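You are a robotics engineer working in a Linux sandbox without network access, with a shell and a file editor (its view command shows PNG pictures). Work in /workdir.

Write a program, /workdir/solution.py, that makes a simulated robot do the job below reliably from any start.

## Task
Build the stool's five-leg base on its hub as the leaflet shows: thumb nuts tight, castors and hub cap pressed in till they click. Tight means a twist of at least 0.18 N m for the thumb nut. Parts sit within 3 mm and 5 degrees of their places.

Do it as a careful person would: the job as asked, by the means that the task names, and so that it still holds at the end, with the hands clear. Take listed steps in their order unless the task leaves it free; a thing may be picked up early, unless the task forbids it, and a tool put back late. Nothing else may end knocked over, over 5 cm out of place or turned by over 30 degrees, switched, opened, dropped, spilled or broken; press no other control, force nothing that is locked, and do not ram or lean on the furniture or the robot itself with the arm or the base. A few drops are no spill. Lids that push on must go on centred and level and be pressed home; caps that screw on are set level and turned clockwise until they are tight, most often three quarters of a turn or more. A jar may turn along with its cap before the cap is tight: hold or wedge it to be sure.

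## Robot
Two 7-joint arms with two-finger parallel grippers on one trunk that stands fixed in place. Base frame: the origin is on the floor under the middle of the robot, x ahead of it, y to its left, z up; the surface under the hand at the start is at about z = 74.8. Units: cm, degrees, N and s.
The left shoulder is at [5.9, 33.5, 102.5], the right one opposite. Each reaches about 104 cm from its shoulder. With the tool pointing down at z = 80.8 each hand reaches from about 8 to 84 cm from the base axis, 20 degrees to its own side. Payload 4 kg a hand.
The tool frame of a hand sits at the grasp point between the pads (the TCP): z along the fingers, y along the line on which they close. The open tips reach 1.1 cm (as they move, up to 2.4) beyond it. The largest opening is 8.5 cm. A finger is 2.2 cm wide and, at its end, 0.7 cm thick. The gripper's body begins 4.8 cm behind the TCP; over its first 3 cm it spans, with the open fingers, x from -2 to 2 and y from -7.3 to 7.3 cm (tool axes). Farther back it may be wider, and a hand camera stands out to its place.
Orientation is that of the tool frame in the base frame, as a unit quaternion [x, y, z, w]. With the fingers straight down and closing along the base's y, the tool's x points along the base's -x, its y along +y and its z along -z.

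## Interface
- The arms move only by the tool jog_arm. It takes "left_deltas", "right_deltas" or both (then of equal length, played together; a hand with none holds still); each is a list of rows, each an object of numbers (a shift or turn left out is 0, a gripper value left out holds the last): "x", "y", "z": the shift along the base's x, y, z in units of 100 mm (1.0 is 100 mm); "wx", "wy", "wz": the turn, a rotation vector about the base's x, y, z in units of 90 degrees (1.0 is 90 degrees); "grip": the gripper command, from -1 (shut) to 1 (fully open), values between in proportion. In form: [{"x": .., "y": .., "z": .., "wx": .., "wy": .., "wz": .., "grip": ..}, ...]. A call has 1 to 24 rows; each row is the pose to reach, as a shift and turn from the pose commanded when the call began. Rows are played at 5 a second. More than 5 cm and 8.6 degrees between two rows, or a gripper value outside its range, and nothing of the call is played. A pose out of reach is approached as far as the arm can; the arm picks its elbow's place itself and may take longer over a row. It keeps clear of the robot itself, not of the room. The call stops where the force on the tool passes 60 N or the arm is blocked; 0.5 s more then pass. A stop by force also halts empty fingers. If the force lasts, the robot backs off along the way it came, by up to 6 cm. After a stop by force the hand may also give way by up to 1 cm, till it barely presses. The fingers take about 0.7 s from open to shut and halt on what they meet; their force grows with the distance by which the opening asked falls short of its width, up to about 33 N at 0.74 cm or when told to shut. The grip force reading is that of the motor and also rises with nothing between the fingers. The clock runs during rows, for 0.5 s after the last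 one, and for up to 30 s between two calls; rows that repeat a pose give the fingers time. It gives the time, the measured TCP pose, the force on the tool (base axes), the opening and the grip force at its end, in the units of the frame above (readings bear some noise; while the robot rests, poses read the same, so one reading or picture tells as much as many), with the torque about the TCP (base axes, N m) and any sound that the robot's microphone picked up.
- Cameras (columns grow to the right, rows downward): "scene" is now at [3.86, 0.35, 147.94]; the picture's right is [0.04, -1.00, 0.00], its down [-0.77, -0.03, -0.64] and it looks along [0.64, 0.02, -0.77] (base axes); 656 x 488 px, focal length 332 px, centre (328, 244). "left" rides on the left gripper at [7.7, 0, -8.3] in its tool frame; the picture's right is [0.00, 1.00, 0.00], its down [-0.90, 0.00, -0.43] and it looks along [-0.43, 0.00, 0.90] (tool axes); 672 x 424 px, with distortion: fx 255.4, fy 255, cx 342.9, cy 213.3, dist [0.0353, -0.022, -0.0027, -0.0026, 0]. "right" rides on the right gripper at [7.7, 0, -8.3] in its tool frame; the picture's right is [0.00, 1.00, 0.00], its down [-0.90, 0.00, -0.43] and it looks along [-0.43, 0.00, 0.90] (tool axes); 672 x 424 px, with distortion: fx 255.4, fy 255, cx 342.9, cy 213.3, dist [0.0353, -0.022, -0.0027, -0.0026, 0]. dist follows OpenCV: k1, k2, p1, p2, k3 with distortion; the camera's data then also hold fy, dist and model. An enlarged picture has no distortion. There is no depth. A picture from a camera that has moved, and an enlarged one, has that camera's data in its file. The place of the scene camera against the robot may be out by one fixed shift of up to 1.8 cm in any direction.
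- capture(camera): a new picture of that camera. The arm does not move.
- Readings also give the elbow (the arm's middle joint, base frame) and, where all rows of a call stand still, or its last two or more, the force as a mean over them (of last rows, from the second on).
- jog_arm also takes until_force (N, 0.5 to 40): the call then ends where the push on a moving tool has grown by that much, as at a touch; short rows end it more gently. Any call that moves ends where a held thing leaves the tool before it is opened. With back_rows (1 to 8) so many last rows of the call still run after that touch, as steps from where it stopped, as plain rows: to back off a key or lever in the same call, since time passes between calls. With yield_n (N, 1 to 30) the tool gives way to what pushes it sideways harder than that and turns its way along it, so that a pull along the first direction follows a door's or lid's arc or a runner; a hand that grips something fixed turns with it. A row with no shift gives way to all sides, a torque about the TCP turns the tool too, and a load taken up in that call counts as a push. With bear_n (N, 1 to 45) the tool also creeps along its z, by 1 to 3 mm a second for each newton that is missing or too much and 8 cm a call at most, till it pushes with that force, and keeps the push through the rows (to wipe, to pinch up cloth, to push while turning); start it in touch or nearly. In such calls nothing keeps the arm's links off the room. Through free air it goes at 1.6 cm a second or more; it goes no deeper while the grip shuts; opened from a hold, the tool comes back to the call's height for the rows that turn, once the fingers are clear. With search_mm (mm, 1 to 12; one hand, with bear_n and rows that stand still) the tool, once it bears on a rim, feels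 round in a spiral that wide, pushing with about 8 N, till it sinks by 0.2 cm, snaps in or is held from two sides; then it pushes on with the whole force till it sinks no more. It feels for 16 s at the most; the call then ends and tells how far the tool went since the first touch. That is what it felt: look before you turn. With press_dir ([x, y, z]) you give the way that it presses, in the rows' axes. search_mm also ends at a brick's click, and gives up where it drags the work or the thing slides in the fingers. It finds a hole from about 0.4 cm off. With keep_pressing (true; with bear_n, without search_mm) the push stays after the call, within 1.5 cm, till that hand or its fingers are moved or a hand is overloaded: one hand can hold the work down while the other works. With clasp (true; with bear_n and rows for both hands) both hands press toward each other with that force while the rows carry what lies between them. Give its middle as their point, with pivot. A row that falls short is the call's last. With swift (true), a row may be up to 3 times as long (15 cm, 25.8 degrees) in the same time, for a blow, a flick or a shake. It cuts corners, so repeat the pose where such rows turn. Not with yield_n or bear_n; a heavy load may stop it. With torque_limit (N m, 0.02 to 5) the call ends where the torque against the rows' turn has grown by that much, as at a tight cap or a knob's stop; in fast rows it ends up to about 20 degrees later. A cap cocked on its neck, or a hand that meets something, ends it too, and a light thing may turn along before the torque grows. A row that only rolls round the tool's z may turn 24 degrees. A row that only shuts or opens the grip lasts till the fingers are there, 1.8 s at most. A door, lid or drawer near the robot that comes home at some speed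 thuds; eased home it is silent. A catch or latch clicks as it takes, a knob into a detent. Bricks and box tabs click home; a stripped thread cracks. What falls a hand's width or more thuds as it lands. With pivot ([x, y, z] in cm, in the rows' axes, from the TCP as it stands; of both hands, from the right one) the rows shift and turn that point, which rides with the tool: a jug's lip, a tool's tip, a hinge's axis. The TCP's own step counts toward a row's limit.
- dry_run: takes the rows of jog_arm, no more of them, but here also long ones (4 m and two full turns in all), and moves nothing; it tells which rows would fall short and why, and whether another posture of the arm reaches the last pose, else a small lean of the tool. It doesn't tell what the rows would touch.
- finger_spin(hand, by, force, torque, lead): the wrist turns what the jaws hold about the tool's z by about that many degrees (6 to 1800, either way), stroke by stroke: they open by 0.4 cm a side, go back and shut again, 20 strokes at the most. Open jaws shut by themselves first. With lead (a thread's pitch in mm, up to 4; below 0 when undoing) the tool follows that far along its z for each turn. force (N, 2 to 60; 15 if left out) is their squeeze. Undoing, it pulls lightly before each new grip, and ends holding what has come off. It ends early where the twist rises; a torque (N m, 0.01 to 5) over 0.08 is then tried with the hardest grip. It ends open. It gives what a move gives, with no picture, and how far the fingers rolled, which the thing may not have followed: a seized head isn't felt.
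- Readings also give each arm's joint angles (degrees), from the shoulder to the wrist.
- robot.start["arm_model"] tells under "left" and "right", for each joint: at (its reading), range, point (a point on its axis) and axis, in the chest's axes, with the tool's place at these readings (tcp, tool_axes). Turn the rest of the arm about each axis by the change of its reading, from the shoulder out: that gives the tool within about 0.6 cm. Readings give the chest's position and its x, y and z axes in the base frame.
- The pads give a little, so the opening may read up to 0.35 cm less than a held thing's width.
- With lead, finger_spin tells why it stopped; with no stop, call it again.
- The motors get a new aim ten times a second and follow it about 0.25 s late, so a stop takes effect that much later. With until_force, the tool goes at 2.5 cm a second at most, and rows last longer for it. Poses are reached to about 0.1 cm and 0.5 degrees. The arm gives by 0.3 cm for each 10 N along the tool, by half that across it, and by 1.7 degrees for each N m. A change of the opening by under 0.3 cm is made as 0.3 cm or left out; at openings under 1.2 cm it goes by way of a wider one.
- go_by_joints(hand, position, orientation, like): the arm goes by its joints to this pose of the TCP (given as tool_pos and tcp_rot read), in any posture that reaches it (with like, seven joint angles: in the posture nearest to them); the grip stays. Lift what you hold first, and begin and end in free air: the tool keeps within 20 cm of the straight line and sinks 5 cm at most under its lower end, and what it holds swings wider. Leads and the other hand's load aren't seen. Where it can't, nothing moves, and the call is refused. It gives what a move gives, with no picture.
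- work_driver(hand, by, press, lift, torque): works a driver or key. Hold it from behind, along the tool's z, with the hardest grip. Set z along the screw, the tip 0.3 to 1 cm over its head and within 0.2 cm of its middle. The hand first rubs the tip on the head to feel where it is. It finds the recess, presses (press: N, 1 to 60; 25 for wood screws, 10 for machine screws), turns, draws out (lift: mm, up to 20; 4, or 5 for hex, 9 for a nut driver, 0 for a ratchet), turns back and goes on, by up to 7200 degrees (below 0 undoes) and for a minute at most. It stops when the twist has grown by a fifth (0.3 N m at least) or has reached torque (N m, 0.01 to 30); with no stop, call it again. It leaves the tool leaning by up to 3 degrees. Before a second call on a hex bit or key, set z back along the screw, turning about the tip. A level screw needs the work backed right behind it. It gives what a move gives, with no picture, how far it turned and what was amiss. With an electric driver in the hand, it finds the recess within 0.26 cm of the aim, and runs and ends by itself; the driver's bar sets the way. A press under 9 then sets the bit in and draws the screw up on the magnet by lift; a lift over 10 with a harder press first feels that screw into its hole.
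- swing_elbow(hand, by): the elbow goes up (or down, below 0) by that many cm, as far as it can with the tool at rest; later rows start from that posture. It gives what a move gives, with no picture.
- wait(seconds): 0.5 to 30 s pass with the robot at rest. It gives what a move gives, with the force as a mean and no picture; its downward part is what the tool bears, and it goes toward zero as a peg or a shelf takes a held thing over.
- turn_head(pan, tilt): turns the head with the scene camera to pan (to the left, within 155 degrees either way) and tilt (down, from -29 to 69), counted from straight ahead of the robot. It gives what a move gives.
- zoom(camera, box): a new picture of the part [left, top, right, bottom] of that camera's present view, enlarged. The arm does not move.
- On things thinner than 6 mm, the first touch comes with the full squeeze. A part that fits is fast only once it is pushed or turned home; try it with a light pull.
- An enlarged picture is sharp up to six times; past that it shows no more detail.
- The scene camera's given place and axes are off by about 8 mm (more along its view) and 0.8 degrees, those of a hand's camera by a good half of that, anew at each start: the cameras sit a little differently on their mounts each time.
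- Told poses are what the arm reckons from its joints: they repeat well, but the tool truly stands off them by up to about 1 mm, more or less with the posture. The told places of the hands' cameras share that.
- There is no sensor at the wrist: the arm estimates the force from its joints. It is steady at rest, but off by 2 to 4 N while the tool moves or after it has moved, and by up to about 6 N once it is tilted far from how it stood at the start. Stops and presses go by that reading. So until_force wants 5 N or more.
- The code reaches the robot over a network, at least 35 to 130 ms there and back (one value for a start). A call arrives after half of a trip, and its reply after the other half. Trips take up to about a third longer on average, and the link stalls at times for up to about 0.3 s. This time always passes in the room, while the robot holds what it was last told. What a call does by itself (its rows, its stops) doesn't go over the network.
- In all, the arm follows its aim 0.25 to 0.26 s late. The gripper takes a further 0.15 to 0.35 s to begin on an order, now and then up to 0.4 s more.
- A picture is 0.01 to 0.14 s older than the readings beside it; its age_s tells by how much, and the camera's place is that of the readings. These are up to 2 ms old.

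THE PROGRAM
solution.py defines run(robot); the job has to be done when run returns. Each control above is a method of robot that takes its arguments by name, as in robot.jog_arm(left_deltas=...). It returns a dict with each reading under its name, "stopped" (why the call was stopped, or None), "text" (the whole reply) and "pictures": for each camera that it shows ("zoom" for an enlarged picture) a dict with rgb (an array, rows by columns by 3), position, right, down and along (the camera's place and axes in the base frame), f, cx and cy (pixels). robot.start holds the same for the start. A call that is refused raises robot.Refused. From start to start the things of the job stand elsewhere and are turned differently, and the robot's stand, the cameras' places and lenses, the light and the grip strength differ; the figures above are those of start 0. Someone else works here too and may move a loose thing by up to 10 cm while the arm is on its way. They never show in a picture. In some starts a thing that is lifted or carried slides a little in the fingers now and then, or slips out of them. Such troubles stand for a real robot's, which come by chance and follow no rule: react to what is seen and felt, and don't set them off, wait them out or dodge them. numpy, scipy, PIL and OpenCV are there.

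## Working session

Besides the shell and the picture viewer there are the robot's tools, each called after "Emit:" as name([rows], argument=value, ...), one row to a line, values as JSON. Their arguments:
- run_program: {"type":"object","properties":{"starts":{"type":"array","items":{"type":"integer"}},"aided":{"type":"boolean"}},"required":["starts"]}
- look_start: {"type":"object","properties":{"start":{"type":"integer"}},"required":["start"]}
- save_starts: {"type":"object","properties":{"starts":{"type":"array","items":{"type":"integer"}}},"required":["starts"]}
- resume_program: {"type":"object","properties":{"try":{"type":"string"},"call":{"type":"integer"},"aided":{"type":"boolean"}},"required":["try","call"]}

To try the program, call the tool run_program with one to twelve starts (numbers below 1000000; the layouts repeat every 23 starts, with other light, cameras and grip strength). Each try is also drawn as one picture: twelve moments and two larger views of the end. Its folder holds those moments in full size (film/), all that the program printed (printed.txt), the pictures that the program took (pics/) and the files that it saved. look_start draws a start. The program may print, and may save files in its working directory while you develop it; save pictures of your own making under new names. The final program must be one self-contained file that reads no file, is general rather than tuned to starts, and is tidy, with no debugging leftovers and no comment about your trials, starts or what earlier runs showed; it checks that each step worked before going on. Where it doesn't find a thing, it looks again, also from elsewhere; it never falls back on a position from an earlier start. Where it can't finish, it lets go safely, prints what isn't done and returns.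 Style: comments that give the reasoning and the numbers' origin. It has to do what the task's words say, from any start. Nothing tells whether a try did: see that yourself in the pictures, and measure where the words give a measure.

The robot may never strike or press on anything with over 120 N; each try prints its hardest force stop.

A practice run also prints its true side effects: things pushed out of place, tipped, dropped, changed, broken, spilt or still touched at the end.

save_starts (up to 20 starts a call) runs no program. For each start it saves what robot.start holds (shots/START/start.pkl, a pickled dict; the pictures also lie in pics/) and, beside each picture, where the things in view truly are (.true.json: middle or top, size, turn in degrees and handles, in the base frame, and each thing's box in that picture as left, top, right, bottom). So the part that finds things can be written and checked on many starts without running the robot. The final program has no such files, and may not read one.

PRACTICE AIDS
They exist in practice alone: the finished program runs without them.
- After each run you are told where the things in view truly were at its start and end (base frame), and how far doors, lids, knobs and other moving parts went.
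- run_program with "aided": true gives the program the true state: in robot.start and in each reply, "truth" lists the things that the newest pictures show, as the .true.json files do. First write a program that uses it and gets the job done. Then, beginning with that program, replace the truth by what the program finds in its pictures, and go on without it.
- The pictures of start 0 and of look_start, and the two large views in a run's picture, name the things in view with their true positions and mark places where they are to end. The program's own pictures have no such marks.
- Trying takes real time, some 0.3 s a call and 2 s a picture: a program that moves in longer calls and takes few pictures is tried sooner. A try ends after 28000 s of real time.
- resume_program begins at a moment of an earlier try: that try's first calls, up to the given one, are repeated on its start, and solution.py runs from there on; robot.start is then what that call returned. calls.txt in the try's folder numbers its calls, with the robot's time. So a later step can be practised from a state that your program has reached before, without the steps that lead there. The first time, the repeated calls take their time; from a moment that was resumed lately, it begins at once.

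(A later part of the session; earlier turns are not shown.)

```bash
cd /workdir; cat dev/p60_planner.py
```

```text
# ----------------------------------------------------------------------------------------------
# Planning: which part to take, with which hand and grip, and where to put it
# ----------------------------------------------------------------------------------------------

Grips = collections.namedtuple("Grips", "holds picks widths costs")
Spot = collections.namedtuple("Spot", "pose base")  # base: the fixed thing that takes the part there, or None
Move = collections.namedtuple("Move", "cost thing arm hold pick width spare spot")

ALL_ROUND = np.arange(0.0, 360, 15)


def grips(centre, closing, approach, width, bites, pitches=(0,), cost=0.0, askew=0, aside=0):
    """Grips that close along one line through a part: the tool's pose in the part's frame, when it holds and when it picks.

    A bite is how far the fingertips reach past that line; the first is the best. The tool is pitched about
    the line, and the pads may stand aside of it. Askew, the tool is also rolled when it picks, and the closing
    pads turn the part square.
    """
    frame = pose(centre, np.column_stack([np.cross(closing, approach), closing, approach]))
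    for (rank, bite), pitch, flip in itertools.product(enumerate(bites), pitches, (0, 180)):
        at, back = frame @ turn(EY, pitch), shift(aside, 0, bite - fingertip(width)) @ turn(EZ, flip)
        yield at @ back, at @ turn(EX, askew) @ back, width, cost + 0.4 * rank


def is_clear_of(kind, hold, width):
    """Whether nothing of a part but what they grip is in the fingers' way, with 0.15 cm to spare."""
    x, y, z = carried(inverse(hold), kind.shape.edge_points).T
    return np.abs(y[(np.abs(x) < 1.25) & (z < fingertip(width) + 0.15)]).max() < width / 2 + 0.1


def leg_grips():
    for x, cost in ((4.5, 0.0), (6.3, 0.15), (8.2, 0.4), (3.2, 0.5), (10.0, 0.8)):
        width = 3.2 - 0.09 * max(0, x - 2.7)
        yield from grips((x, 0, 1.2), EY, -EZ, width, (0.7, 0.35, 0), (0, 15, -15, 30, -30, 45, -45), cost)
        # These are for legs that lie almost out of reach, on their backs or on their sides.
        for askew in (12, -12, 22, -22):
            yield from grips((x, 0, 1.2), EY, -EZ, width, (0.1, -0.3), (0, 15, -15, 30, -30), cost + 2 + abs(askew) / 12, askew)
        yield from grips((x, 0, 1.2), EY, EZ, width, (0, 0.6), (0, 20, -20), cost)
        for side in (EY, -EY):
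            yield from grips((x, 0, 1.2), EZ, side, LEG_HEIGHT, (-0.2, 0.6), (0, 20, -20), cost)


def ring_grips():
    """By the outside of the collar, with the fingertips just over the plate."""
    for closing in turn(EZ, np.arange(0.0, 180, 12))[:, :3, 0]:
        yield from grips((0, 0, 0.8), closing, -EZ, 5.72, (0.33,))
        yield from grips((0, 0, 0.8), closing, -EZ, 5.72, (0.15,), (10, -10), 1.5)


def from_all_round(options):
    """Grips on a round part are given from its +x side, and serve to pick it from any side."""
    return ((hold, spin @ pick, *rest) for hold, pick, *rest in options for spin in turn(EZ, ALL_ROUND))


def rim_grips(height, width, bites, low_height):
    """Across the widest part of a nut or the cap.

    When it lies upside down, only the pads' corners can get at it from the side; low_height is for those.
    """
    yield from grips((0, 0, height), EY, -EZ, width, bites, ALL_ROUND[:13])
    yield from grips((0, 0, low_height), EY, EZ, width, (0.25,), (-30, -45, -60), 0.5, aside=-0.75)


def nut_grips():
    # By the knob. The fingertips have to stay over the hub's tube when the nut is home.
    yield from rim_grips(1.85, 2.6, (0.53, 0.25), 1.7)
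    # By the sleeve, when it is upside down.
    by_sleeve = grips((0, 0, 0.5), EY, EZ, 1.36, (0.5, 0.2, -0.1), (0, -15, -30, -45, -60), 0.5)
    yield from (grip for grip in by_sleeve if is_clear_of(NUT, grip[0], 1.36))
    # From end to end, or with the pads' edges, when it lies on its side in a tight place.
    yield from grips((0, 0, 1.2), EZ, -EX, 2.4, (0.4,), (0, 15, -15), 2)
    for aside in (0.9, -0.9):
        yield from grips((0, 0, 1.85), EY, -EX, 2.6, (0.4,), (0, 20, -20, -40), 2, aside=aside)


def castor_grips():
    # Across the wheels' faces: the grip for pressing it in.
    yield from grips((-0.3, 0, 0), EY, -EZ, 4.4, (1.2, 0.6), ALL_ROUND)
    # From the neck to the end of the hood: pitched by 45 degrees, this stands a lying castor up.
    yield from grips((-0.12, 0, -0.45), EX, -EZ, 4.8, (1.3, 0.7), ALL_ROUND, 0.2)
    # From the hood to the tread, to get a lying castor out of a tight place. Near the stem only the upper wheel will do.
    for side, angle in itertools.product((EY, -EY), ALL_ROUND[:12]):
        closing = turn(EY, -angle)[:3, 0]
        # The hood's radius is 2.3 cm and the tread's 2.0; the hood ends 6 degrees short of a half circle on either side.
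        far = max(2.0, round(2.3 * np.cos(np.radians(min(angle, 180 - angle) + 6)), 2))
        middle, width = (far - 2.3) / 2 * closing - 1.3 * side, 2.3 + far
        options = grips(middle, closing, side, width, (1.6, 0.7, 0.35, 0), (0, 15, -15, 30, -30), 1.0)
        yield from (grip for grip in options if is_clear_of(CASTOR, grip[0], width))


def cap_grips():
    return rim_grips(1.3, 4.7, (0.3, 0, -0.3), 1.15)


GRIPS = {kind: Grips(*map(np.array, zip(*family)))
         for kind, family in ((LEG, leg_grips()), (RING, ring_grips()), (NUT, from_all_round(nut_grips())),
                              (CASTOR, castor_grips()), (CAP, from_all_round(cap_grips())))}
# How much wider than the part the fingers open, their margin to the sides, and the cost of having no more room.
FITS = ((2.0, 0.6, 0.0), (1.3, 0.4, 0.7), (0.8, 0.2, 1.8), (0.6, 0, 4.0))
LETTING_GO = 0.9  # the fingers open by this much to let go
STEEPEST = 66  # beyond this lean the gripper's body comes too near the table
# A part is turned over in stages, and only let go where it lies still, so that it doesn't roll away.
# These are the directions in the part that are up at each stage, the last stage first.
STAGES = {LEG: [[EZ]], RING: [[EZ]], NUT: [[EZ], [EX]], CAP: [[EZ], [EX]], CASTOR: [[EY, -EY], [ON_ITS_HOOD, EX]]}
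# The rarer ways of lying still: a nut on its rim, or on its rim and its sleeve; the cap on its rim; a castor
# on its neck, or on its treads with its neck or its hood as a prop.
ODD_RESTS = {NUT: [EX, (0.906, 0, 0.423)], CAP: [EX], CASTOR: [EX, (0.79, 0, -0.613), (-0.83, 0, -0.558)]}


def spun(kind, spots):
    """The spots with every turn about the part's axis that makes no difference to it."""
    turns = FIFTHS if kind is RING else turn(EZ, ALL_ROUND) if kind.round else [np.eye(4)]
    return [Spot(spot.pose @ T, spot.base) for spot in spots for T in turns]


def nearest_rest(thing):
    """The direction in a thing that is up when it lies still much as it lies now."""
    up, rests = thing.pose[2, :3], np.array([*thing.kind.rests, *ODD_RESTS.get(thing.kind, [])])
    return rests[np.argmax(rests @ ((np.hypot(*up[:2]), 0, up[2]) if thing.kind.round else up))]


def is_seat(spot):
    return spot.base is not None and spot.base.kind is not KIT


def distance_to_segments(points, starts, ends):
    points, starts, spans = points[..., None, :2], starts[:, :2], (ends - starts)[:, :2]
    share = np.clip(np.sum((points - starts) * spans, -1) / np.sum(spans * spans, -1), 0, 1)
    return np.linalg.norm(points - starts - share[..., None] * spans, axis=-1).min(-1)


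class Planner:
    def __init__(self, scene, arms):
        self.scene, self.arms = scene, arms
        self.shunned = []  # tool poses at which something has failed

    def heights(self, *without):
        return Heights(self.scene, [thing for thing in self.scene.things if thing not in without])

    def seats(self, kind):
        """The places for this kind of part in the finished base that are still empty."""
        stand = self.scene.all(STAND)[0]
        studs = stand.pose @ FIFTHS @ shift(STUD_CIRCLE)
        if kind is CASTOR:
            # The leaflet shows the wheels trailing outward. Before the legs are in, their seats stand for them.
            legs = [leg for leg in self.scene.all(LEG) if leg.fixed]
            legs = legs if len(legs) == LEG.count else [Thing(LEG, T) for T in studs]
            spots = [Spot(leg.pose @ shift(LEG_LENGTH + STEM_OFFSET, 0, LEG_HEIGHT + STEM_COLLAR), leg) for leg in legs]
        else:
            poses = {LEG: studs, RING: [stand.pose @ shift(z=LEG_HEIGHT)], NUT: studs @ shift(z=LEG_HEIGHT + RING_PLATE),
                     CAP: [stand.pose @ shift(z=TUBE_TOP - CAP_PLUG)]}[kind]
            spots = [Spot(T, stand) for T in poses]
        seated = [thing.pose[:3, 3] for thing in self.scene.all(kind) if thing.fixed]
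        return [spot for spot in spots if all(np.linalg.norm(at - spot.pose[:3, 3]) > 2.5 for at in seated)]

    def seat_of(self, thing):
        """The empty seat that a loose part is at, or None."""
        return next((seat for seat in spun(thing.kind, self.seats(thing.kind)) if are_near(seat.pose, thing.pose, 1.2, 20)), None)

    def holes(self):
        """The poses of a castor that stands in the kit's rail."""
        return [Spot(kit.pose @ hole @ turn(EZ, yaw) @ shift(STEM_OFFSET, 0, STEM_COLLAR), kit)
                for kit in self.scene.all(KIT) for hole in RAIL_HOLES for yaw in ALL_ROUND]

    def hole_of(self, thing):
        """The spot in the rail that a thing stands in, or None."""
        for kit in self.scene.all(KIT) if thing.kind is CASTOR else []:
            collar = carried(thing.pose, (-STEM_OFFSET, 0, -STEM_COLLAR))
            if thing.pose[2, 2] > 0.95 and np.linalg.norm((kit.pose @ RAIL_HOLES)[:, :3, 3] - collar, axis=1).min() < 1:
                return Spot(thing.pose, kit)
        return None

    def in_the_way(self, points, margin=0):
        """Whether points lie where the legs, or castors in the rail, would leave no room for the fingers."""
        stand = self.scene.all(STAND)[0].pose
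        tips = carried(stand @ FIFTHS, (STUD_CIRCLE + LEG_LENGTH, 0, 0))
        near = distance_to_segments(points, np.tile(stand[:3, 3], (5, 1)), tips) < 6.5 + margin
        for kit in self.scene.all(KIT):
            holes = (kit.pose @ RAIL_HOLES)[:, :3, 3]
            near = near | (distance_to_segments(points, holes[:1], holes[-1:]) < 5.5 + margin)
        return near

    def clearings(self, thing, heights):
        """Level, free places for a thing, spread out, and those nearest to the hub first."""
        radius = thing.kind.shape.radius
        points = square(56, 2.5).reshape(-1, 3) + (60, 0, 0)
        # An upright hand reaches 72 cm from its shoulder; what lies farther out is hard to take again.
        near = np.min([np.linalg.norm((points - arm.shoulder)[:, :2], axis=1) for arm in self.arms], 0) < 74
        points = points[near & (self.scene.within_table(points) > radius + 3) & ~self.in_the_way(points, 1)]
        flat, room = round(radius, 1), round(radius + 2.5, 1)
        points[:, 2] = heights.rise(points, flat)
        # The kit's pins are low enough for the fingers to stay over them.
        points = points[(heights.rise(points, -flat) > -0.05) & (heights.rise(points, room) < 0.9) & (points[:, 2] < heights.table_height + 1)]
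        hub = self.scene.all(STAND)[0].pose[:3, 3]
        chosen = []
        for point in sorted(points, key=lambda p: np.linalg.norm(p - hub) + 0.5 * np.linalg.norm(p - thing.centre)):
            if all(np.linalg.norm(point - other) > 7 for other in chosen):
                chosen.append(point)
        return chosen

    def lying(self, kind, ups, places, lift=0):
        """Spots for a kind of part to lie with one of these directions in it pointing up, turned any way, at these places."""
        spots = []
        for attitude in (swing(up, EZ) for up in ups):
            middle, low = carried(attitude, kind.shape.middle), carried(attitude, kind.shape.corners)[:, 2].min()
            base = turn(EZ, np.arange(0.0, 360, 30)) @ shift(-middle[0], -middle[1], lift - low) @ attitude
            spots += [Spot(T, None) for place in places for T in pose(place) @ base]
        return spots

    def effort(self, arm, T, room=1.0):
        """The cost of working at tool poses T, with the hand also backing off along its fingers, and rising."""
        cost = np.where(lean_of(T) < STEEPEST, (lean_of(T) / 40) ** 2, np.inf)
        for poses, weight in ((T, 1.0), (T @ shift(z=-HOVER * room), 0.3), (shift(z=6 * room) @ T, 0.3)):
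            open_ = np.isfinite(cost)
            cost[open_] += weight * arm.strain(poses[open_])
        failures = sum(are_near(T, failed, 3, 20) for owner, failed in self.shunned if owner is arm)
        return cost + np.where(failures < 3, 4 * failures, np.inf)

    def picks(self, arm, kind, T, heights):
        """The numbers of the grips by which an arm can take a part at T, their costs, and the fingers' spare opening."""
        family = GRIPS[kind]
        at = T @ family.picks
        # A camera that hangs low sees the part from the side, which tells its place badly.
        cost = family.costs + self.effort(arm, at) + 0.8 * np.maximum(0, -at[:, 2, 0])
        spare = np.zeros(len(cost))
        for width in np.unique(family.widths):
            left = np.flatnonzero(np.isfinite(cost) & (family.widths == width))
            for extra, margin, price in FITS:
                if len(left):
                    poses = np.stack([at[left], at[left] @ shift(z=-HOVER / 2), at[left] @ shift(z=-HOVER)])
                    clear = headroom(heights, poses, width, width + extra, margin).min(0) > 0.12
                    cost[left[clear]] += price
                    spare[left[clear]] = extra
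                    left = left[~clear]
        index = np.flatnonzero(spare)
        return index, cost[index], spare[index]

    def deliveries(self, arm, kind, index, spots):
        """The cost of setting a part down, for each of these grips and each spot."""
        family = GRIPS[kind]
        poses = np.array([spot.pose for spot in spots]) @ family.holds[index, None]
        lean = lean_of(poses)
        # In a seat, a nut is turned about the tool's axis, and a push fit wants a straight push.
        seating = np.where(lean > {NUT: 1, CAP: 1, CASTOR: 32}.get(kind, STEEPEST), np.inf, lean / 30)
        if kind is CASTOR:
            # It is pressed in by its wheels, and best with the camera on the side of its stem.
            seating += np.where(family.widths[index] == 4.4, 0.8 * (family.holds[index, 0, 0] > 0), np.inf)[:, None]
        seats = np.array([is_seat(spot) for spot in spots])
        cost, effort = np.where(seats, seating, 0), np.full(lean.shape, np.inf)
        effort[np.isfinite(cost)] = self.effort(arm, poses[np.isfinite(cost)])
        # A seat can't be chosen, so at the edge of the reach less room for backing off has to do.
        far = seats & np.isfinite(cost) & np.isinf(effort)
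        effort[far] = 3 + self.effort(arm, poses[far], 0.35)
        return cost + effort

    def moves(self, thing, spots, heights, now=True):
        """The ways to take a thing to one of the spots in one go, the cheapest first.

        If that isn't for now, what stands at the spots is left out of account.
        """
        kind, family = thing.kind, GRIPS[thing.kind]
        body = kind.shape.edge_points[::4]
        if now and spots:
            # A part may touch what is fixed at its spot, but nothing loose.
            rises = heights.loose.rise(carried(np.array([spot.pose for spot in spots]), body), 0.4).max(1)
            spots = [spot for spot, rise in zip(spots, rises) if rise < 0 or not spot.base]
        if not spots:
            return
        covered = heights.loose.rise(carried(thing.pose, body), -0.2).max() > 0.5
        distance = np.linalg.norm(np.array([spot.pose[:3, 3] for spot in spots]) - thing.centre, axis=1)
        options = []
        for arm in self.arms:
            index, cost, spare = self.picks(arm, kind, thing.pose, heights)
            cost += 3 * covered + 0.8 * arm.is_at(arm.parking, 1, 5)
            # Keep to a plan that the hand is already poised for.
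            cost -= 1.5 * is_poised(arm, thing.pose @ family.picks[index])
            total = cost[:, None] + self.deliveries(arm, kind, index, spots) + 0.01 * distance
            # Where there are many spots, the few best grips for each will do.
            best = np.argsort(total, 0)[:3 + 1000 // len(spots)]
            options += [(total[g, s], arm, index[g], spare[g], s) for (_, s), g in np.ndenumerate(best) if np.isfinite(total[g, s])]
        for cost, arm, g, spare, s in sorted(options, key=lambda option: option[0]):
            if not now or room_to_let_go(heights, spots[s].pose @ family.holds[g], family.widths[g]):
                yield Move(cost, thing, arm, family.holds[g], thing.pose @ family.picks[g], family.widths[g], spare, spots[s])

    def direct(self, thing, spots, *without):
        return next(self.moves(thing, spots, self.heights(thing, *without)), None)

    def by_way_of(self, thing, stops, spots, now):
        """The move to one of the stops that is best when the move on to one of the spots is counted too."""
        heights, best, tried = self.heights(thing), None, set()
        for move in self.moves(thing, stops, heights):
            if best and (len(tried) >= 25 or move.cost > best.cost):
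                break
            # However a round thing is turned at a stop, it goes on from there in the same way.
            stop = move.spot.pose[:3, 3 if thing.kind.round else slice(4)].round(2).tobytes()
            if stop not in tried:
                tried.add(stop)
                onward = next(self.moves(Thing(thing.kind, move.spot.pose), spots, heights, now), None)
                if onward:
                    best = cheapest([best, move._replace(cost=move.cost + onward.cost)])
        return best

    def stage(self, thing, now):
        """A move that brings a thing nearer to being seated: to the rail, to a free place, or more upright."""
        kind, spots = thing.kind, spun(thing.kind, self.seats(thing.kind))
        if kind is CASTOR:
            move, spots = self.by_way_of(thing, self.holes(), spots, now), self.holes()
            if move:
                return move
        places = self.clearings(thing, self.heights(thing))
        # If it can't be turned at all where it is, it first goes to a more open place as it lies.
        as_it_lies = [nearest_rest(thing)]
        for count, ups in enumerate(STAGES[kind] + [as_it_lies], kind is CASTOR):
            if kind is LEG and ups is as_it_lies:
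                return self.tip_over(thing, places)
            for some in (places[:14], places[14:]):
                move = self.by_way_of(thing, self.lying(kind, ups, some), spots, now)
                if move:
                    return move._replace(cost=move.cost + 3 * count)
            spots = spots + self.lying(kind, ups, places[::3])
        return None

    def tip_over(self, leg, places):
        """A leg can't be rolled by a quarter turn in the fingers, so it is let go just past its balance and falls on."""
        tilt = angle_between(leg.pose[:3, 2], EZ)
        # Its section of 3.2 by 2.4 cm balances at 53 degrees from flat. The lower finger needs room under it.
        for angle, lift in ((30, 0), (42, 0.2), (118, 0.8)):
            ups = carried(turn(EX, np.array([angle, -angle])), EZ)
            move = tilt > angle + 15 and self.direct(leg, self.lying(LEG, ups, places, lift))
            if move:
                return move._replace(cost=move.cost + 8)
        return None

    def unblock(self, things, spots):
        """A move that takes away a loose thing which keeps one of the things from being taken, or from its spot."""
        for thing in things:
            places = np.array([thing.centre] + [spot.pose[:3, 3] for spot in spots])
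            distance = {other: np.linalg.norm(places - other.centre, axis=1).min() for other in self.scene.loose() if other is not thing}
            for other in sorted(distance, key=distance.get)[:3]:
                if distance[other] < 15 and ((spots and self.direct(thing, spots, other)) or self.hems_in(other, thing)):
                    move = self.stage(other, False)
                    if move:
                        return move
        return None

    def hems_in(self, other, thing):
        """Whether there are far more ways to take a thing once the other is gone."""
        counts = [sum(len(self.picks(arm, thing.kind, thing.pose, heights)[0]) for arm in self.arms)
                  for heights in (self.heights(thing), self.heights(thing, other))]
        return counts[1] > 2 * counts[0]

    def next_move(self, kind):
        """The next move toward seating one more part of this kind, or None if there is none."""
        # Things are cleared away while the legs don't yet hem them in; the small ones first, before the rail fills.
        clutter = [thing for thing in self.scene.loose() if thing.kind in PARTS[PARTS.index(kind) + 1:]
                   and thing.kind is not RING and self.in_the_way(thing.centre) and not self.hole_of(thing)]
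        things, spots = self.scene.loose(kind), spun(kind, self.seats(kind))
        return (cheapest(self.stage(thing, False) for thing in clutter if thing.kind is not CASTOR)
                or cheapest(self.stage(thing, False) for thing in clutter if thing.kind is CASTOR)
                or cheapest(self.direct(thing, spots) for thing in things)
                or cheapest(self.stage(thing, True) for thing in things)
                or self.unblock(clutter, []) or self.unblock(things, spots))


def cheapest(moves):
    return min(filter(None, moves), key=lambda move: move.cost, default=None)


def is_poised(arm, picks):
    """Whether the hand hovers before these poses, near enough to go straight to them."""
    return are_near(picks @ shift(z=-HOVER), arm.tool, 2.5, 18)


def room_to_let_go(heights, T, width):
    poses = np.stack([T, T @ shift(z=-HOVER / 2), T @ shift(z=-HOVER)])
    return headroom(heights, poses, width, width + LETTING_GO, 0.2).min() > 0
```

```bash
cd /workdir; cat dev/p70_job.py
```

```text
# ----------------------------------------------------------------------------------------------
# The job
# ----------------------------------------------------------------------------------------------

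# How far above its place a part first meets its counterpart, and how far above it a light push leaves it:
# a nut on the first thread, a castor or the cap on its catch.
ENTRY = {LEG: STUD_TOP, RING: TUBE_TOP - LEG_HEIGHT, NUT: STUD_TOP - LEG_HEIGHT - RING_PLATE, CASTOR: STEM_LENGTH, CAP: CAP_PLUG}
SHORT_OF_HOME = {LEG: 0.3, RING: 0.3, NUT: 0.74, CASTOR: 0.55, CAP: 0.45}
PUSHES = {CASTOR: (24, 30), CAP: (15, 22, 30)}  # N; the task says that push fits take up to 30
TWIST = 0.26  # N m: the task's 0.18, and a margin for the error of the wrist's reading


def felt_hold(tool, hold, goal):
    """How a castor sits in the fingers, if its stem has gone part way into its hole and jammed there.

    Whatever the hand had to go aside for that is put down to a turn about the line between the pads.
    """
    believed = carried(tool @ inverse(hold), STEM_MIDDLE)
    miss = carried(goal, STEM_MIDDLE) - believed
    if not 0 < -miss[2] < STEM_LENGTH - 0.5:
        return hold
    way = np.cross(tool[:3, 1], believed - tool[:3, 3])[:2]
    return hold @ turn(EY, -np.degrees(miss[:2] @ way / (way @ way)))


class Job:
    def __init__(self, robot):
        self.link, self.scene, self.head = Link(robot), Scene(), Camera("scene")
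        self.arms = [Arm(self.link, "left"), Arm(self.link, "right")]
        self.planner = Planner(self.scene, self.arms)
        self.last_look = None
        self.studied = []  # places that were looked at from above since the last move
        self.sought = None  # what was missing when the robot last looked everywhere

    def use(self, arm):
        """Only one arm is over the table at a time, and it starts afresh if it has wound itself up."""
        for other in self.arms:
            if other is not arm or other.is_wound_up:
                other.park(self.planner.heights())

    # Looking round

    def head_picture(self):
        def boxes(picture):
            picture.set_balance(self.scene)
            self.scene.find_table(picture)
            picture.set_balance(self.scene)
            corners = picture.pixels(picture.slopes(np.column_stack([self.scene.table, [self.scene.table_height] * 4])))
            low, high = np.maximum(corners.min(0), 0), np.minimum(corners.max(0), picture.tiles[0][1].shape[1::-1])
            size = (high - low) / (3, 2)
            return [(low + size * k - 4, low + size * (k + np.ones(2)) + 4) for k in np.ndindex(3, 2)]

        self.use(None)
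        return self.link.picture(self.head, boxes)

    def read_table(self, picture):
        middle = np.array([*self.scene.table.mean(0), self.scene.table_height])
        self.scene.search(picture, FIXTURES, middle, 70)
        picture.set_balance(self.scene)
        self.scene.refresh(picture, middle, 65)

    def view(self, arm, point, distance, radius, upright=0):
        """A picture of a point from the easiest place to see it from, or None if there is no such place."""
        self.use(arm)
        heights = self.planner.heights()
        poses, strain = arm.viewpoints(point, distance, heights)
        if not len(poses):
            return None
        slant = angle_between(carried(poses, HAND_CAMERA) - point, EZ)
        arm.travel(poses[np.argmin(strain + upright * slant / 12)], heights)
        return arm.look(self.scene, point, radius)

    def look_everywhere(self):
        """With the head, and then with the hands from close by for as long as a part is missing."""
        self.read_table(self.head_picture())
        hub = self.scene.all(STAND)[0].pose[:3, 3]
        points = square(7, 20).reshape(-1, 3) + hub
        points = points[self.scene.within_table(points) > 0]
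        for point in sorted(points, key=lambda p: (p[1] > hub[1], np.linalg.norm(p - hub))):
            if self.scene.missing(PARTS):
                picture = self.view(self.arms[int(point[1] <= hub[1])], point, 28, 15)
                if picture:
                    self.scene.refresh(picture, point, 13)
        self.sought = len(self.scene.things)

    def calibrate(self, arm, first):
        """Finds where the hand's camera truly sits, from views of the hub with the hand turned and leaning every way."""
        scene, stand, heights = self.scene, self.scene.all(STAND)[0], self.planner.heights()
        hub, views = stand.pose[:3, 3], []
        for distance in (29, 22, 29, 22, 29, 22):
            poses, cost = arm.viewpoints(hub, distance, heights)
            if views:
                cost -= np.min([angle_between(poses[:, :3, 0], T[:3, 0]) / 60 + angle_between(poses[:, :3, 2], T[:3, 2]) / 25
                                for T in views], 0)
            views += [poses[np.argmin(cost)]] if len(poses) else []
        self.use(arm)
        pictures = []
        for T in sorted(views, key=lambda T: arm.posture(T).roll):
            try:
                arm.travel(T, heights)
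            except Setback:
                pass  # a view from nearby serves as well
            pictures.append(arm.look(scene, hub, 9))
        if first:
            # The head's camera may be 3 cm out. From here on everything is reckoned as this arm sees it.
            self.move_scene(fit(scene, pictures, stand, stand.pose, leeway(2, (0, 0, 2)), (4, 4, 3, 2, 1.5), count=200) @ inverse(stand.pose))
            for picture in pictures:
                picture.set_balance(scene)
        T = fit(scene, pictures, stand, stand.pose, leeway(1, (0, 0, 1)) if first else leeway(0.2, 0),
                (2, 2, 1.5, 1, 0.7, 0.5, 0.3, 0.2, 0.15, 0.1, 0.1), leeway(0.7, 0.7), 500)
        shown, length = np.sum([edge_evidence(scene, picture, stand, T) for picture in pictures], 0)
        if shown < 0.35 * length:
            arm.camera.mount = np.eye(4)
            raise Setback(f"the {arm.name} camera's pictures of the hub don't agree")
        if first:
            self.move_scene(T @ inverse(stand.pose))
        else:
            arm.offset += (stand.pose - T)[:3, 3]

    def move_scene(self, T):
        for thing in self.scene.things:
            thing.pose = T @ thing.pose
        self.scene.table = carried(T, np.column_stack([self.scene.table, np.zeros(4)]))[:, :2]
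        self.scene.table_height += T[2, 3]

    def get_ready(self, pan):
        scene = self.scene
        scene.things.clear()
        self.head.mount = np.eye(4)
        self.link.call("turn_head", pan=pan, tilt=50)
        picture = self.head_picture()
        self.read_table(picture)
        if not scene.all(STAND):
            raise Setback("the hub isn't to be seen")
        stand = scene.all(STAND)[0]
        seen_at = stand.pose
        for arm in self.arms:
            self.calibrate(arm, arm is self.arms[0])
        # With the hub known, the head's camera can be set right too, and its picture read again.
        self.head.mount = inverse(picture.told) @ stand.pose @ inverse(seen_at) @ picture.told
        fit(scene, [picture], stand, stand.pose, leeway(0, 0), (1, 0.7, 0.5, 0.3, 0.2), leeway(1, 0.7), 500)
        scene.things[:] = [stand]
        scene.find_table(picture)
        self.read_table(picture)
        for kit in scene.all(KIT):
            picture = self.view(self.arms[int(kit.pose[1, 3] < 0)], kit.pose[:3, 3] + RAIL_TOP * EZ, 27, 17)
            if picture:
                kit.pose = fit(scene, [picture], kit, kit.pose, leeway((1, 1, 0), (0, 0, 1)), (1, 0.7, 0.4, 0.25, 0.15), count=600)

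    # Moving a part

    def inspect(self, move):
        """Brings the hand to hover before a part and looks at it from there, since it may have been moved."""
        arm, thing = move.arm, move.thing
        self.use(arm)
        if not self.is_feasible(move):
            return
        if abs(arm.opening - move.width - move.spare) > 0.3:
            arm.grip(move.width + move.spare)
        if not self.attempt(arm.travel, move.pick @ shift(z=-HOVER), self.planner.heights()):
            self.planner.shunned.append((arm, move.pick))
            return
        self.last_look = arm.look(self.scene, thing.centre, thing.kind.shape.radius + 2)
        self.scene.refresh(self.last_look, thing.centre, 13)
        found = min(self.scene.loose(thing.kind), key=lambda other: np.linalg.norm(other.centre - thing.centre), default=thing)
        if np.linalg.norm(found.centre - thing.centre) < 12 and not self.is_confirmed(found):
            if self.was_studied(found):
                self.planner.shunned.append((arm, move.pick))
            self.study(arm, found)

    def study(self, arm, thing):
        """Looks at a part from straight above, where it shows best."""
        self.studied.append(thing.centre)
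        picture = self.view(arm, thing.centre, 21, thing.kind.shape.radius + 2, upright=1)
        if picture:
            self.scene.refresh(picture, thing.centre, 13)

    def was_studied(self, thing):
        return any(np.linalg.norm(place - thing.centre) < 3 for place in self.studied)

    def is_feasible(self, move):
        goal = move.spot.pose @ move.hold
        move.arm.raise_elbow(15)
        if move.arm.can_follow([move.pick, goal], self.planner.heights(move.thing)):
            return True
        reaches = move.arm.can_follow([move.pick], self.planner.heights(move.thing))
        self.planner.shunned += 2 * [(move.arm, goal if reaches else move.pick)]
        return False

    def is_confirmed(self, thing):
        return thing.seen_in is self.last_look and thing.trust > (0.4 if self.was_studied(thing) else SURE)

    def reach_for(self, move):
        """Puts the open fingers round a part, and tells whether it lies between them as planned."""
        arm, thing = move.arm, move.thing
        if abs(arm.opening - move.width - move.spare) > 0.15:
            arm.grip(move.width + move.spare)
        arm.move(move.pick @ shift(z=-HOVER + 0.5))
        # The force reading wanders while the arm moves, so one stop doesn't prove an obstacle.
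        if not (arm.move(move.pick, 0.35, until_force=8) or arm.move(move.pick, 0.2, until_force=7)):
            return False
        if not arm.is_at(move.pick, 0.04, 0.3):
            arm.move(move.pick)
        # Somebody may have moved it even now.
        return self.sits_at(arm.look(self.scene, thing.centre, thing.kind.shape.radius + 1), thing, thing.pose, 0.6, 12)

    def take(self, move):
        """Grips a part and tells whether that worked; if not, the hand is back where it hovered."""
        arm = move.arm
        if self.reach_for(move):
            arm.grip(0)
            if abs(arm.opening - move.width) < 0.3:
                return True
            arm.grip(move.width + move.spare)
        arm.move(move.pick @ shift(z=-HOVER))
        return False

    def lift(self, arm, height):
        """Pulls lightly on what the hand holds, and tells whether it came along."""
        target = shift(z=height) @ arm.tool
        return arm.move(target, 0.3, until_force=11) or (arm.move(target, 0.2, until_force=7))

    def sight_in(self, arm, thing, hold, spot):
        """From one picture over the spot: how the part sits in the fingers now, and where exactly it has to go."""
        kind, tool = thing.kind, arm.tool
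        thing.pose = tool @ inverse(hold)
        picture = arm.look(self.scene, (thing.centre + spot.pose[:3, 3]) / 2, kind.shape.radius + 2.5)
        # The pads fix the part along their line. It can slide between them, most easily downward, and turn about that line.
        # A castor's turn can't be told from the wheels' side, where its stem is hidden.
        told = not (kind is CASTOR and hold[0, 0] > 0.7)
        T = fit(self.scene, [picture], thing, thing.pose, leeway((0.08, 0.04, 0.15), (0.7, 1.5 * told, 2), tool, tool),
                (0.3, 0.2, 0.12, 0.08))
        slid = fit(self.scene, [picture], thing, thing.pose, leeway((0.4, 0.05, 0.7), (3, 10 * told, 5), tool, tool),
                   (1, 1, 0.7, 0.4, 0.2, 0.12, 0.08))
        shares = [np.divide(*edge_evidence(self.scene, picture, thing, option)) for option in (T, slid)]
        if max(shares) < 0.3:
            raise Setback(f"the {kind.name} doesn't sit in the fingers as it should")
        thing.pose = slid if shares[1] > shares[0] + 0.08 else T
        goal = spot.pose
        if spot.base:
            # The arm's own reckoning is up to a millimetre out, and differently so in each posture.
            base = spot.base
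            seen = fit(self.scene, [picture.cropped()], base, base.pose, leeway((0.12, 0.12, 0.03), (0, 0, 0.15)), (0.3, 0.2, 0.12, 0.08), count=1200)
            goal = seen @ inverse(base.pose) @ goal
        if kind.round and kind is not RING:
            goal = goal @ turn(EZ, step_of(inverse(goal) @ thing.pose)[5])
        return inverse(thing.pose) @ tool, goal

    def lower(self, arm, kind, hold, goal, spot):
        """Sets a part down lightly, and tells whether it has gone as deep as it should."""
        def gap():
            return (arm.tool @ inverse(hold) - goal)[2, 3]

        arm.move_exactly(shift(z=(ENTRY[kind] if spot.base else 0) + 0.5) @ goal @ hold)
        arm.move(shift(z=-0.3) @ goal @ hold, 0.17, until_force=6)
        if spot.base and gap() > SHORT_OF_HOME[kind]:
            arm.push(8, search_mm=3)
        # A castor that meets nothing on its way down has gone by the side of its hole.
        return not spot.base or (-0.18 if kind is CASTOR else -0.5) < gap() < SHORT_OF_HOME[kind]

    def press_home(self, arm, kind):
        """Presses a castor or the cap till it clicks, and tells whether it did."""
        for force in PUSHES[kind]:
            if not self.link.has_clicked():
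                arm.push(force)
        return self.link.has_clicked()

    def drive_home(self, arm, kind, spot):
        if is_seat(spot) and kind in PUSHES:
            arm.push(PUSHES[kind][-1])

    def tighten(self, arm):
        """Spins a nut down, and tells whether it became tight."""
        arm.gripping = False  # the spin ends with the fingers open
        # The nut has six turns to go, and a call makes two or more.
        for _ in range(5):
            reply = self.link.call("finger_spin", hand=arm.name, by=1800, lead=1.0, torque=TWIST, force=15)
            if "torque" in (reply["stopped"] or ""):
                return True
        return False

    def let_go(self, arm, width):
        if arm.opening < width + LETTING_GO - 0.3:
            arm.grip(width + LETTING_GO)
        arm.move(arm.tool @ shift(z=-HOVER), 0.8)

    def deliver(self, move, spot):
        arm, thing, hold, kind = move.arm, move.thing, move.hold, move.thing.kind
        heights, above = self.planner.heights(thing), shift(z=(ENTRY[kind] if spot.base else 0) + 1.2)
        arm.travel(above @ spot.pose @ hold, heights, carried(inverse(hold), kind.shape.edge_points[::5]))
        for _ in range(3):
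            hold, goal = self.sight_in(arm, thing, hold, spot)
            self.link.sounds.clear()
            if self.lower(arm, kind, hold, goal, spot) and (not is_seat(spot) or kind not in PUSHES or self.press_home(arm, kind)):
                break
            height = (above @ goal @ hold - arm.tool)[2, 3]
            if kind is CASTOR:
                hold = felt_hold(arm.tool, hold, goal)
            if not self.lift(arm, height):
                self.drive_home(arm, kind, spot)  # it has caught after all
                break
        else:
            raise Setback(f"the {kind.name} doesn't go in")
        self.leave(move, spot, goal, 0.3, 5)

    def leave(self, move, spot, goal, length, degrees):
        """Tightens a nut, lets go of the part, and looks whether it sits within so many cm and degrees of its goal."""
        arm, thing = move.arm, move.thing
        fast = is_seat(spot) and (thing.kind is not NUT or self.tighten(arm))
        self.let_go(arm, move.width)
        thing.pose, thing.trust = goal, SURE
        self.last_look = picture = arm.look(self.scene, thing.centre, thing.kind.shape.radius + 2.5)
        if fast and self.sits_at(picture, thing, goal, length, degrees):
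            thing.pose, thing.fixed = spot.pose, True
        self.scene.refresh(picture, thing.centre, 13)

    def sits_at(self, picture, thing, goal, length, degrees):
        """Whether the picture shows a part within so many cm and degrees of a pose."""
        T = fit(self.scene, [picture], thing, goal, leeway((0.2, 0.2, 0.3), 3), (0.6, 0.4, 0.25, 0.15, 0.1))
        share = np.divide(*edge_evidence(self.scene, picture, thing, T))
        away = np.linalg.norm(carried(T - goal, thing.kind.shape.middle))
        return share > 0.35 and away < length and turned_apart(thing.kind, T, goal) < degrees

    def transfer(self, move):
        arm, thing, planner = move.arm, move.thing, self.planner
        origin = planner.hole_of(thing) or Spot(move.pick @ inverse(move.hold), None)
        if not self.is_feasible(move):
            return
        self.last_look, self.studied = None, []
        if not self.take(move):
            planner.shunned.append((arm, move.pick))
            return
        thing.trust = 0
        if not self.lift(arm, 1.5):
            self.leave_stuck(move)
            return
        try:
            self.deliver(move, move.spot)
        except Setback as setback:
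            if not arm.holds_something:
                raise
            print(f"{setback}; it goes back to be taken anew")
            planner.shunned.append((arm, move.spot.pose @ move.hold))
            self.deliver(move, origin)

    def leave_stuck(self, move):
        """A part that doesn't come along is either wedged, or has caught in its seat and is now driven fully home."""
        arm, thing = move.arm, move.thing
        spot = self.planner.seat_of(thing) or Spot(thing.pose, None)
        arm.move(move.pick)
        self.planner.shunned.append((arm, move.pick))
        self.drive_home(arm, thing.kind, spot)
        self.leave(move, spot, spot.pose, 0.6, 10)

    def let_go_safely(self):
        """Any hand that still holds a part sets it down where it is; then the hands rise."""
        for arm in self.arms:
            if not arm.is_at(arm.parking, 1, 5):
                if arm.holds_something:
                    arm.move(shift(z=self.scene.table_height - arm.tool[2, 3]) @ arm.tool, 0.3, until_force=6)
                    arm.grip(arm.opening + LETTING_GO)
                arm.move(shift(z=max(0, self.scene.table_height + 14 - arm.tool[2, 3])) @ arm.tool)

    # The whole

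    def unfinished(self):
        """The kinds of part that aren't all in place yet, in the leaflet's order."""
        return [kind for kind in PARTS if sum(thing.fixed for thing in self.scene.all(kind)) < kind.count]

    def step(self):
        if self.scene.missing(PARTS) and len(self.scene.things) != self.sought:
            self.look_everywhere()
        move = self.planner.next_move(self.unfinished()[0])
        if move is None:
            self.planner.shunned.clear()
            raise Setback(f"there is no way to go on with the {self.unfinished()[0].name}")
        if self.is_confirmed(move.thing) and is_poised(move.arm, move.pick):
            self.transfer(move)
        else:
            self.inspect(move)

    def attempt(self, action, *arguments):
        """Does something, and tells whether it went without a setback."""
        try:
            action(*arguments)
        except Setback as setback:
            print(setback)
            return False
        return True

    def build(self):
        if not any(self.attempt(self.get_ready, pan) for pan in (0, -15, 15)):
            return
        setbacks = 0
        # A part takes two steps a move and seldom more than three moves; the limit only ends a vain circle.
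        for _ in range(300):
            if not self.unfinished() or setbacks > 20:
                break
            if not self.attempt(self.step):
                setbacks += 1
                self.attempt(self.let_go_safely)
                self.attempt(self.look_everywhere)


def run(robot):
    job = Job(robot)
    job.build()
    job.attempt(job.let_go_safely)
    job.attempt(job.use, None)
    for kind in job.unfinished():
        left = kind.count - sum(thing.fixed for thing in job.scene.all(kind))
        print(f"Not done: {kind.name}, {left} of {kind.count} not in place")
    if not job.unfinished():
        print("The base is built.")
```

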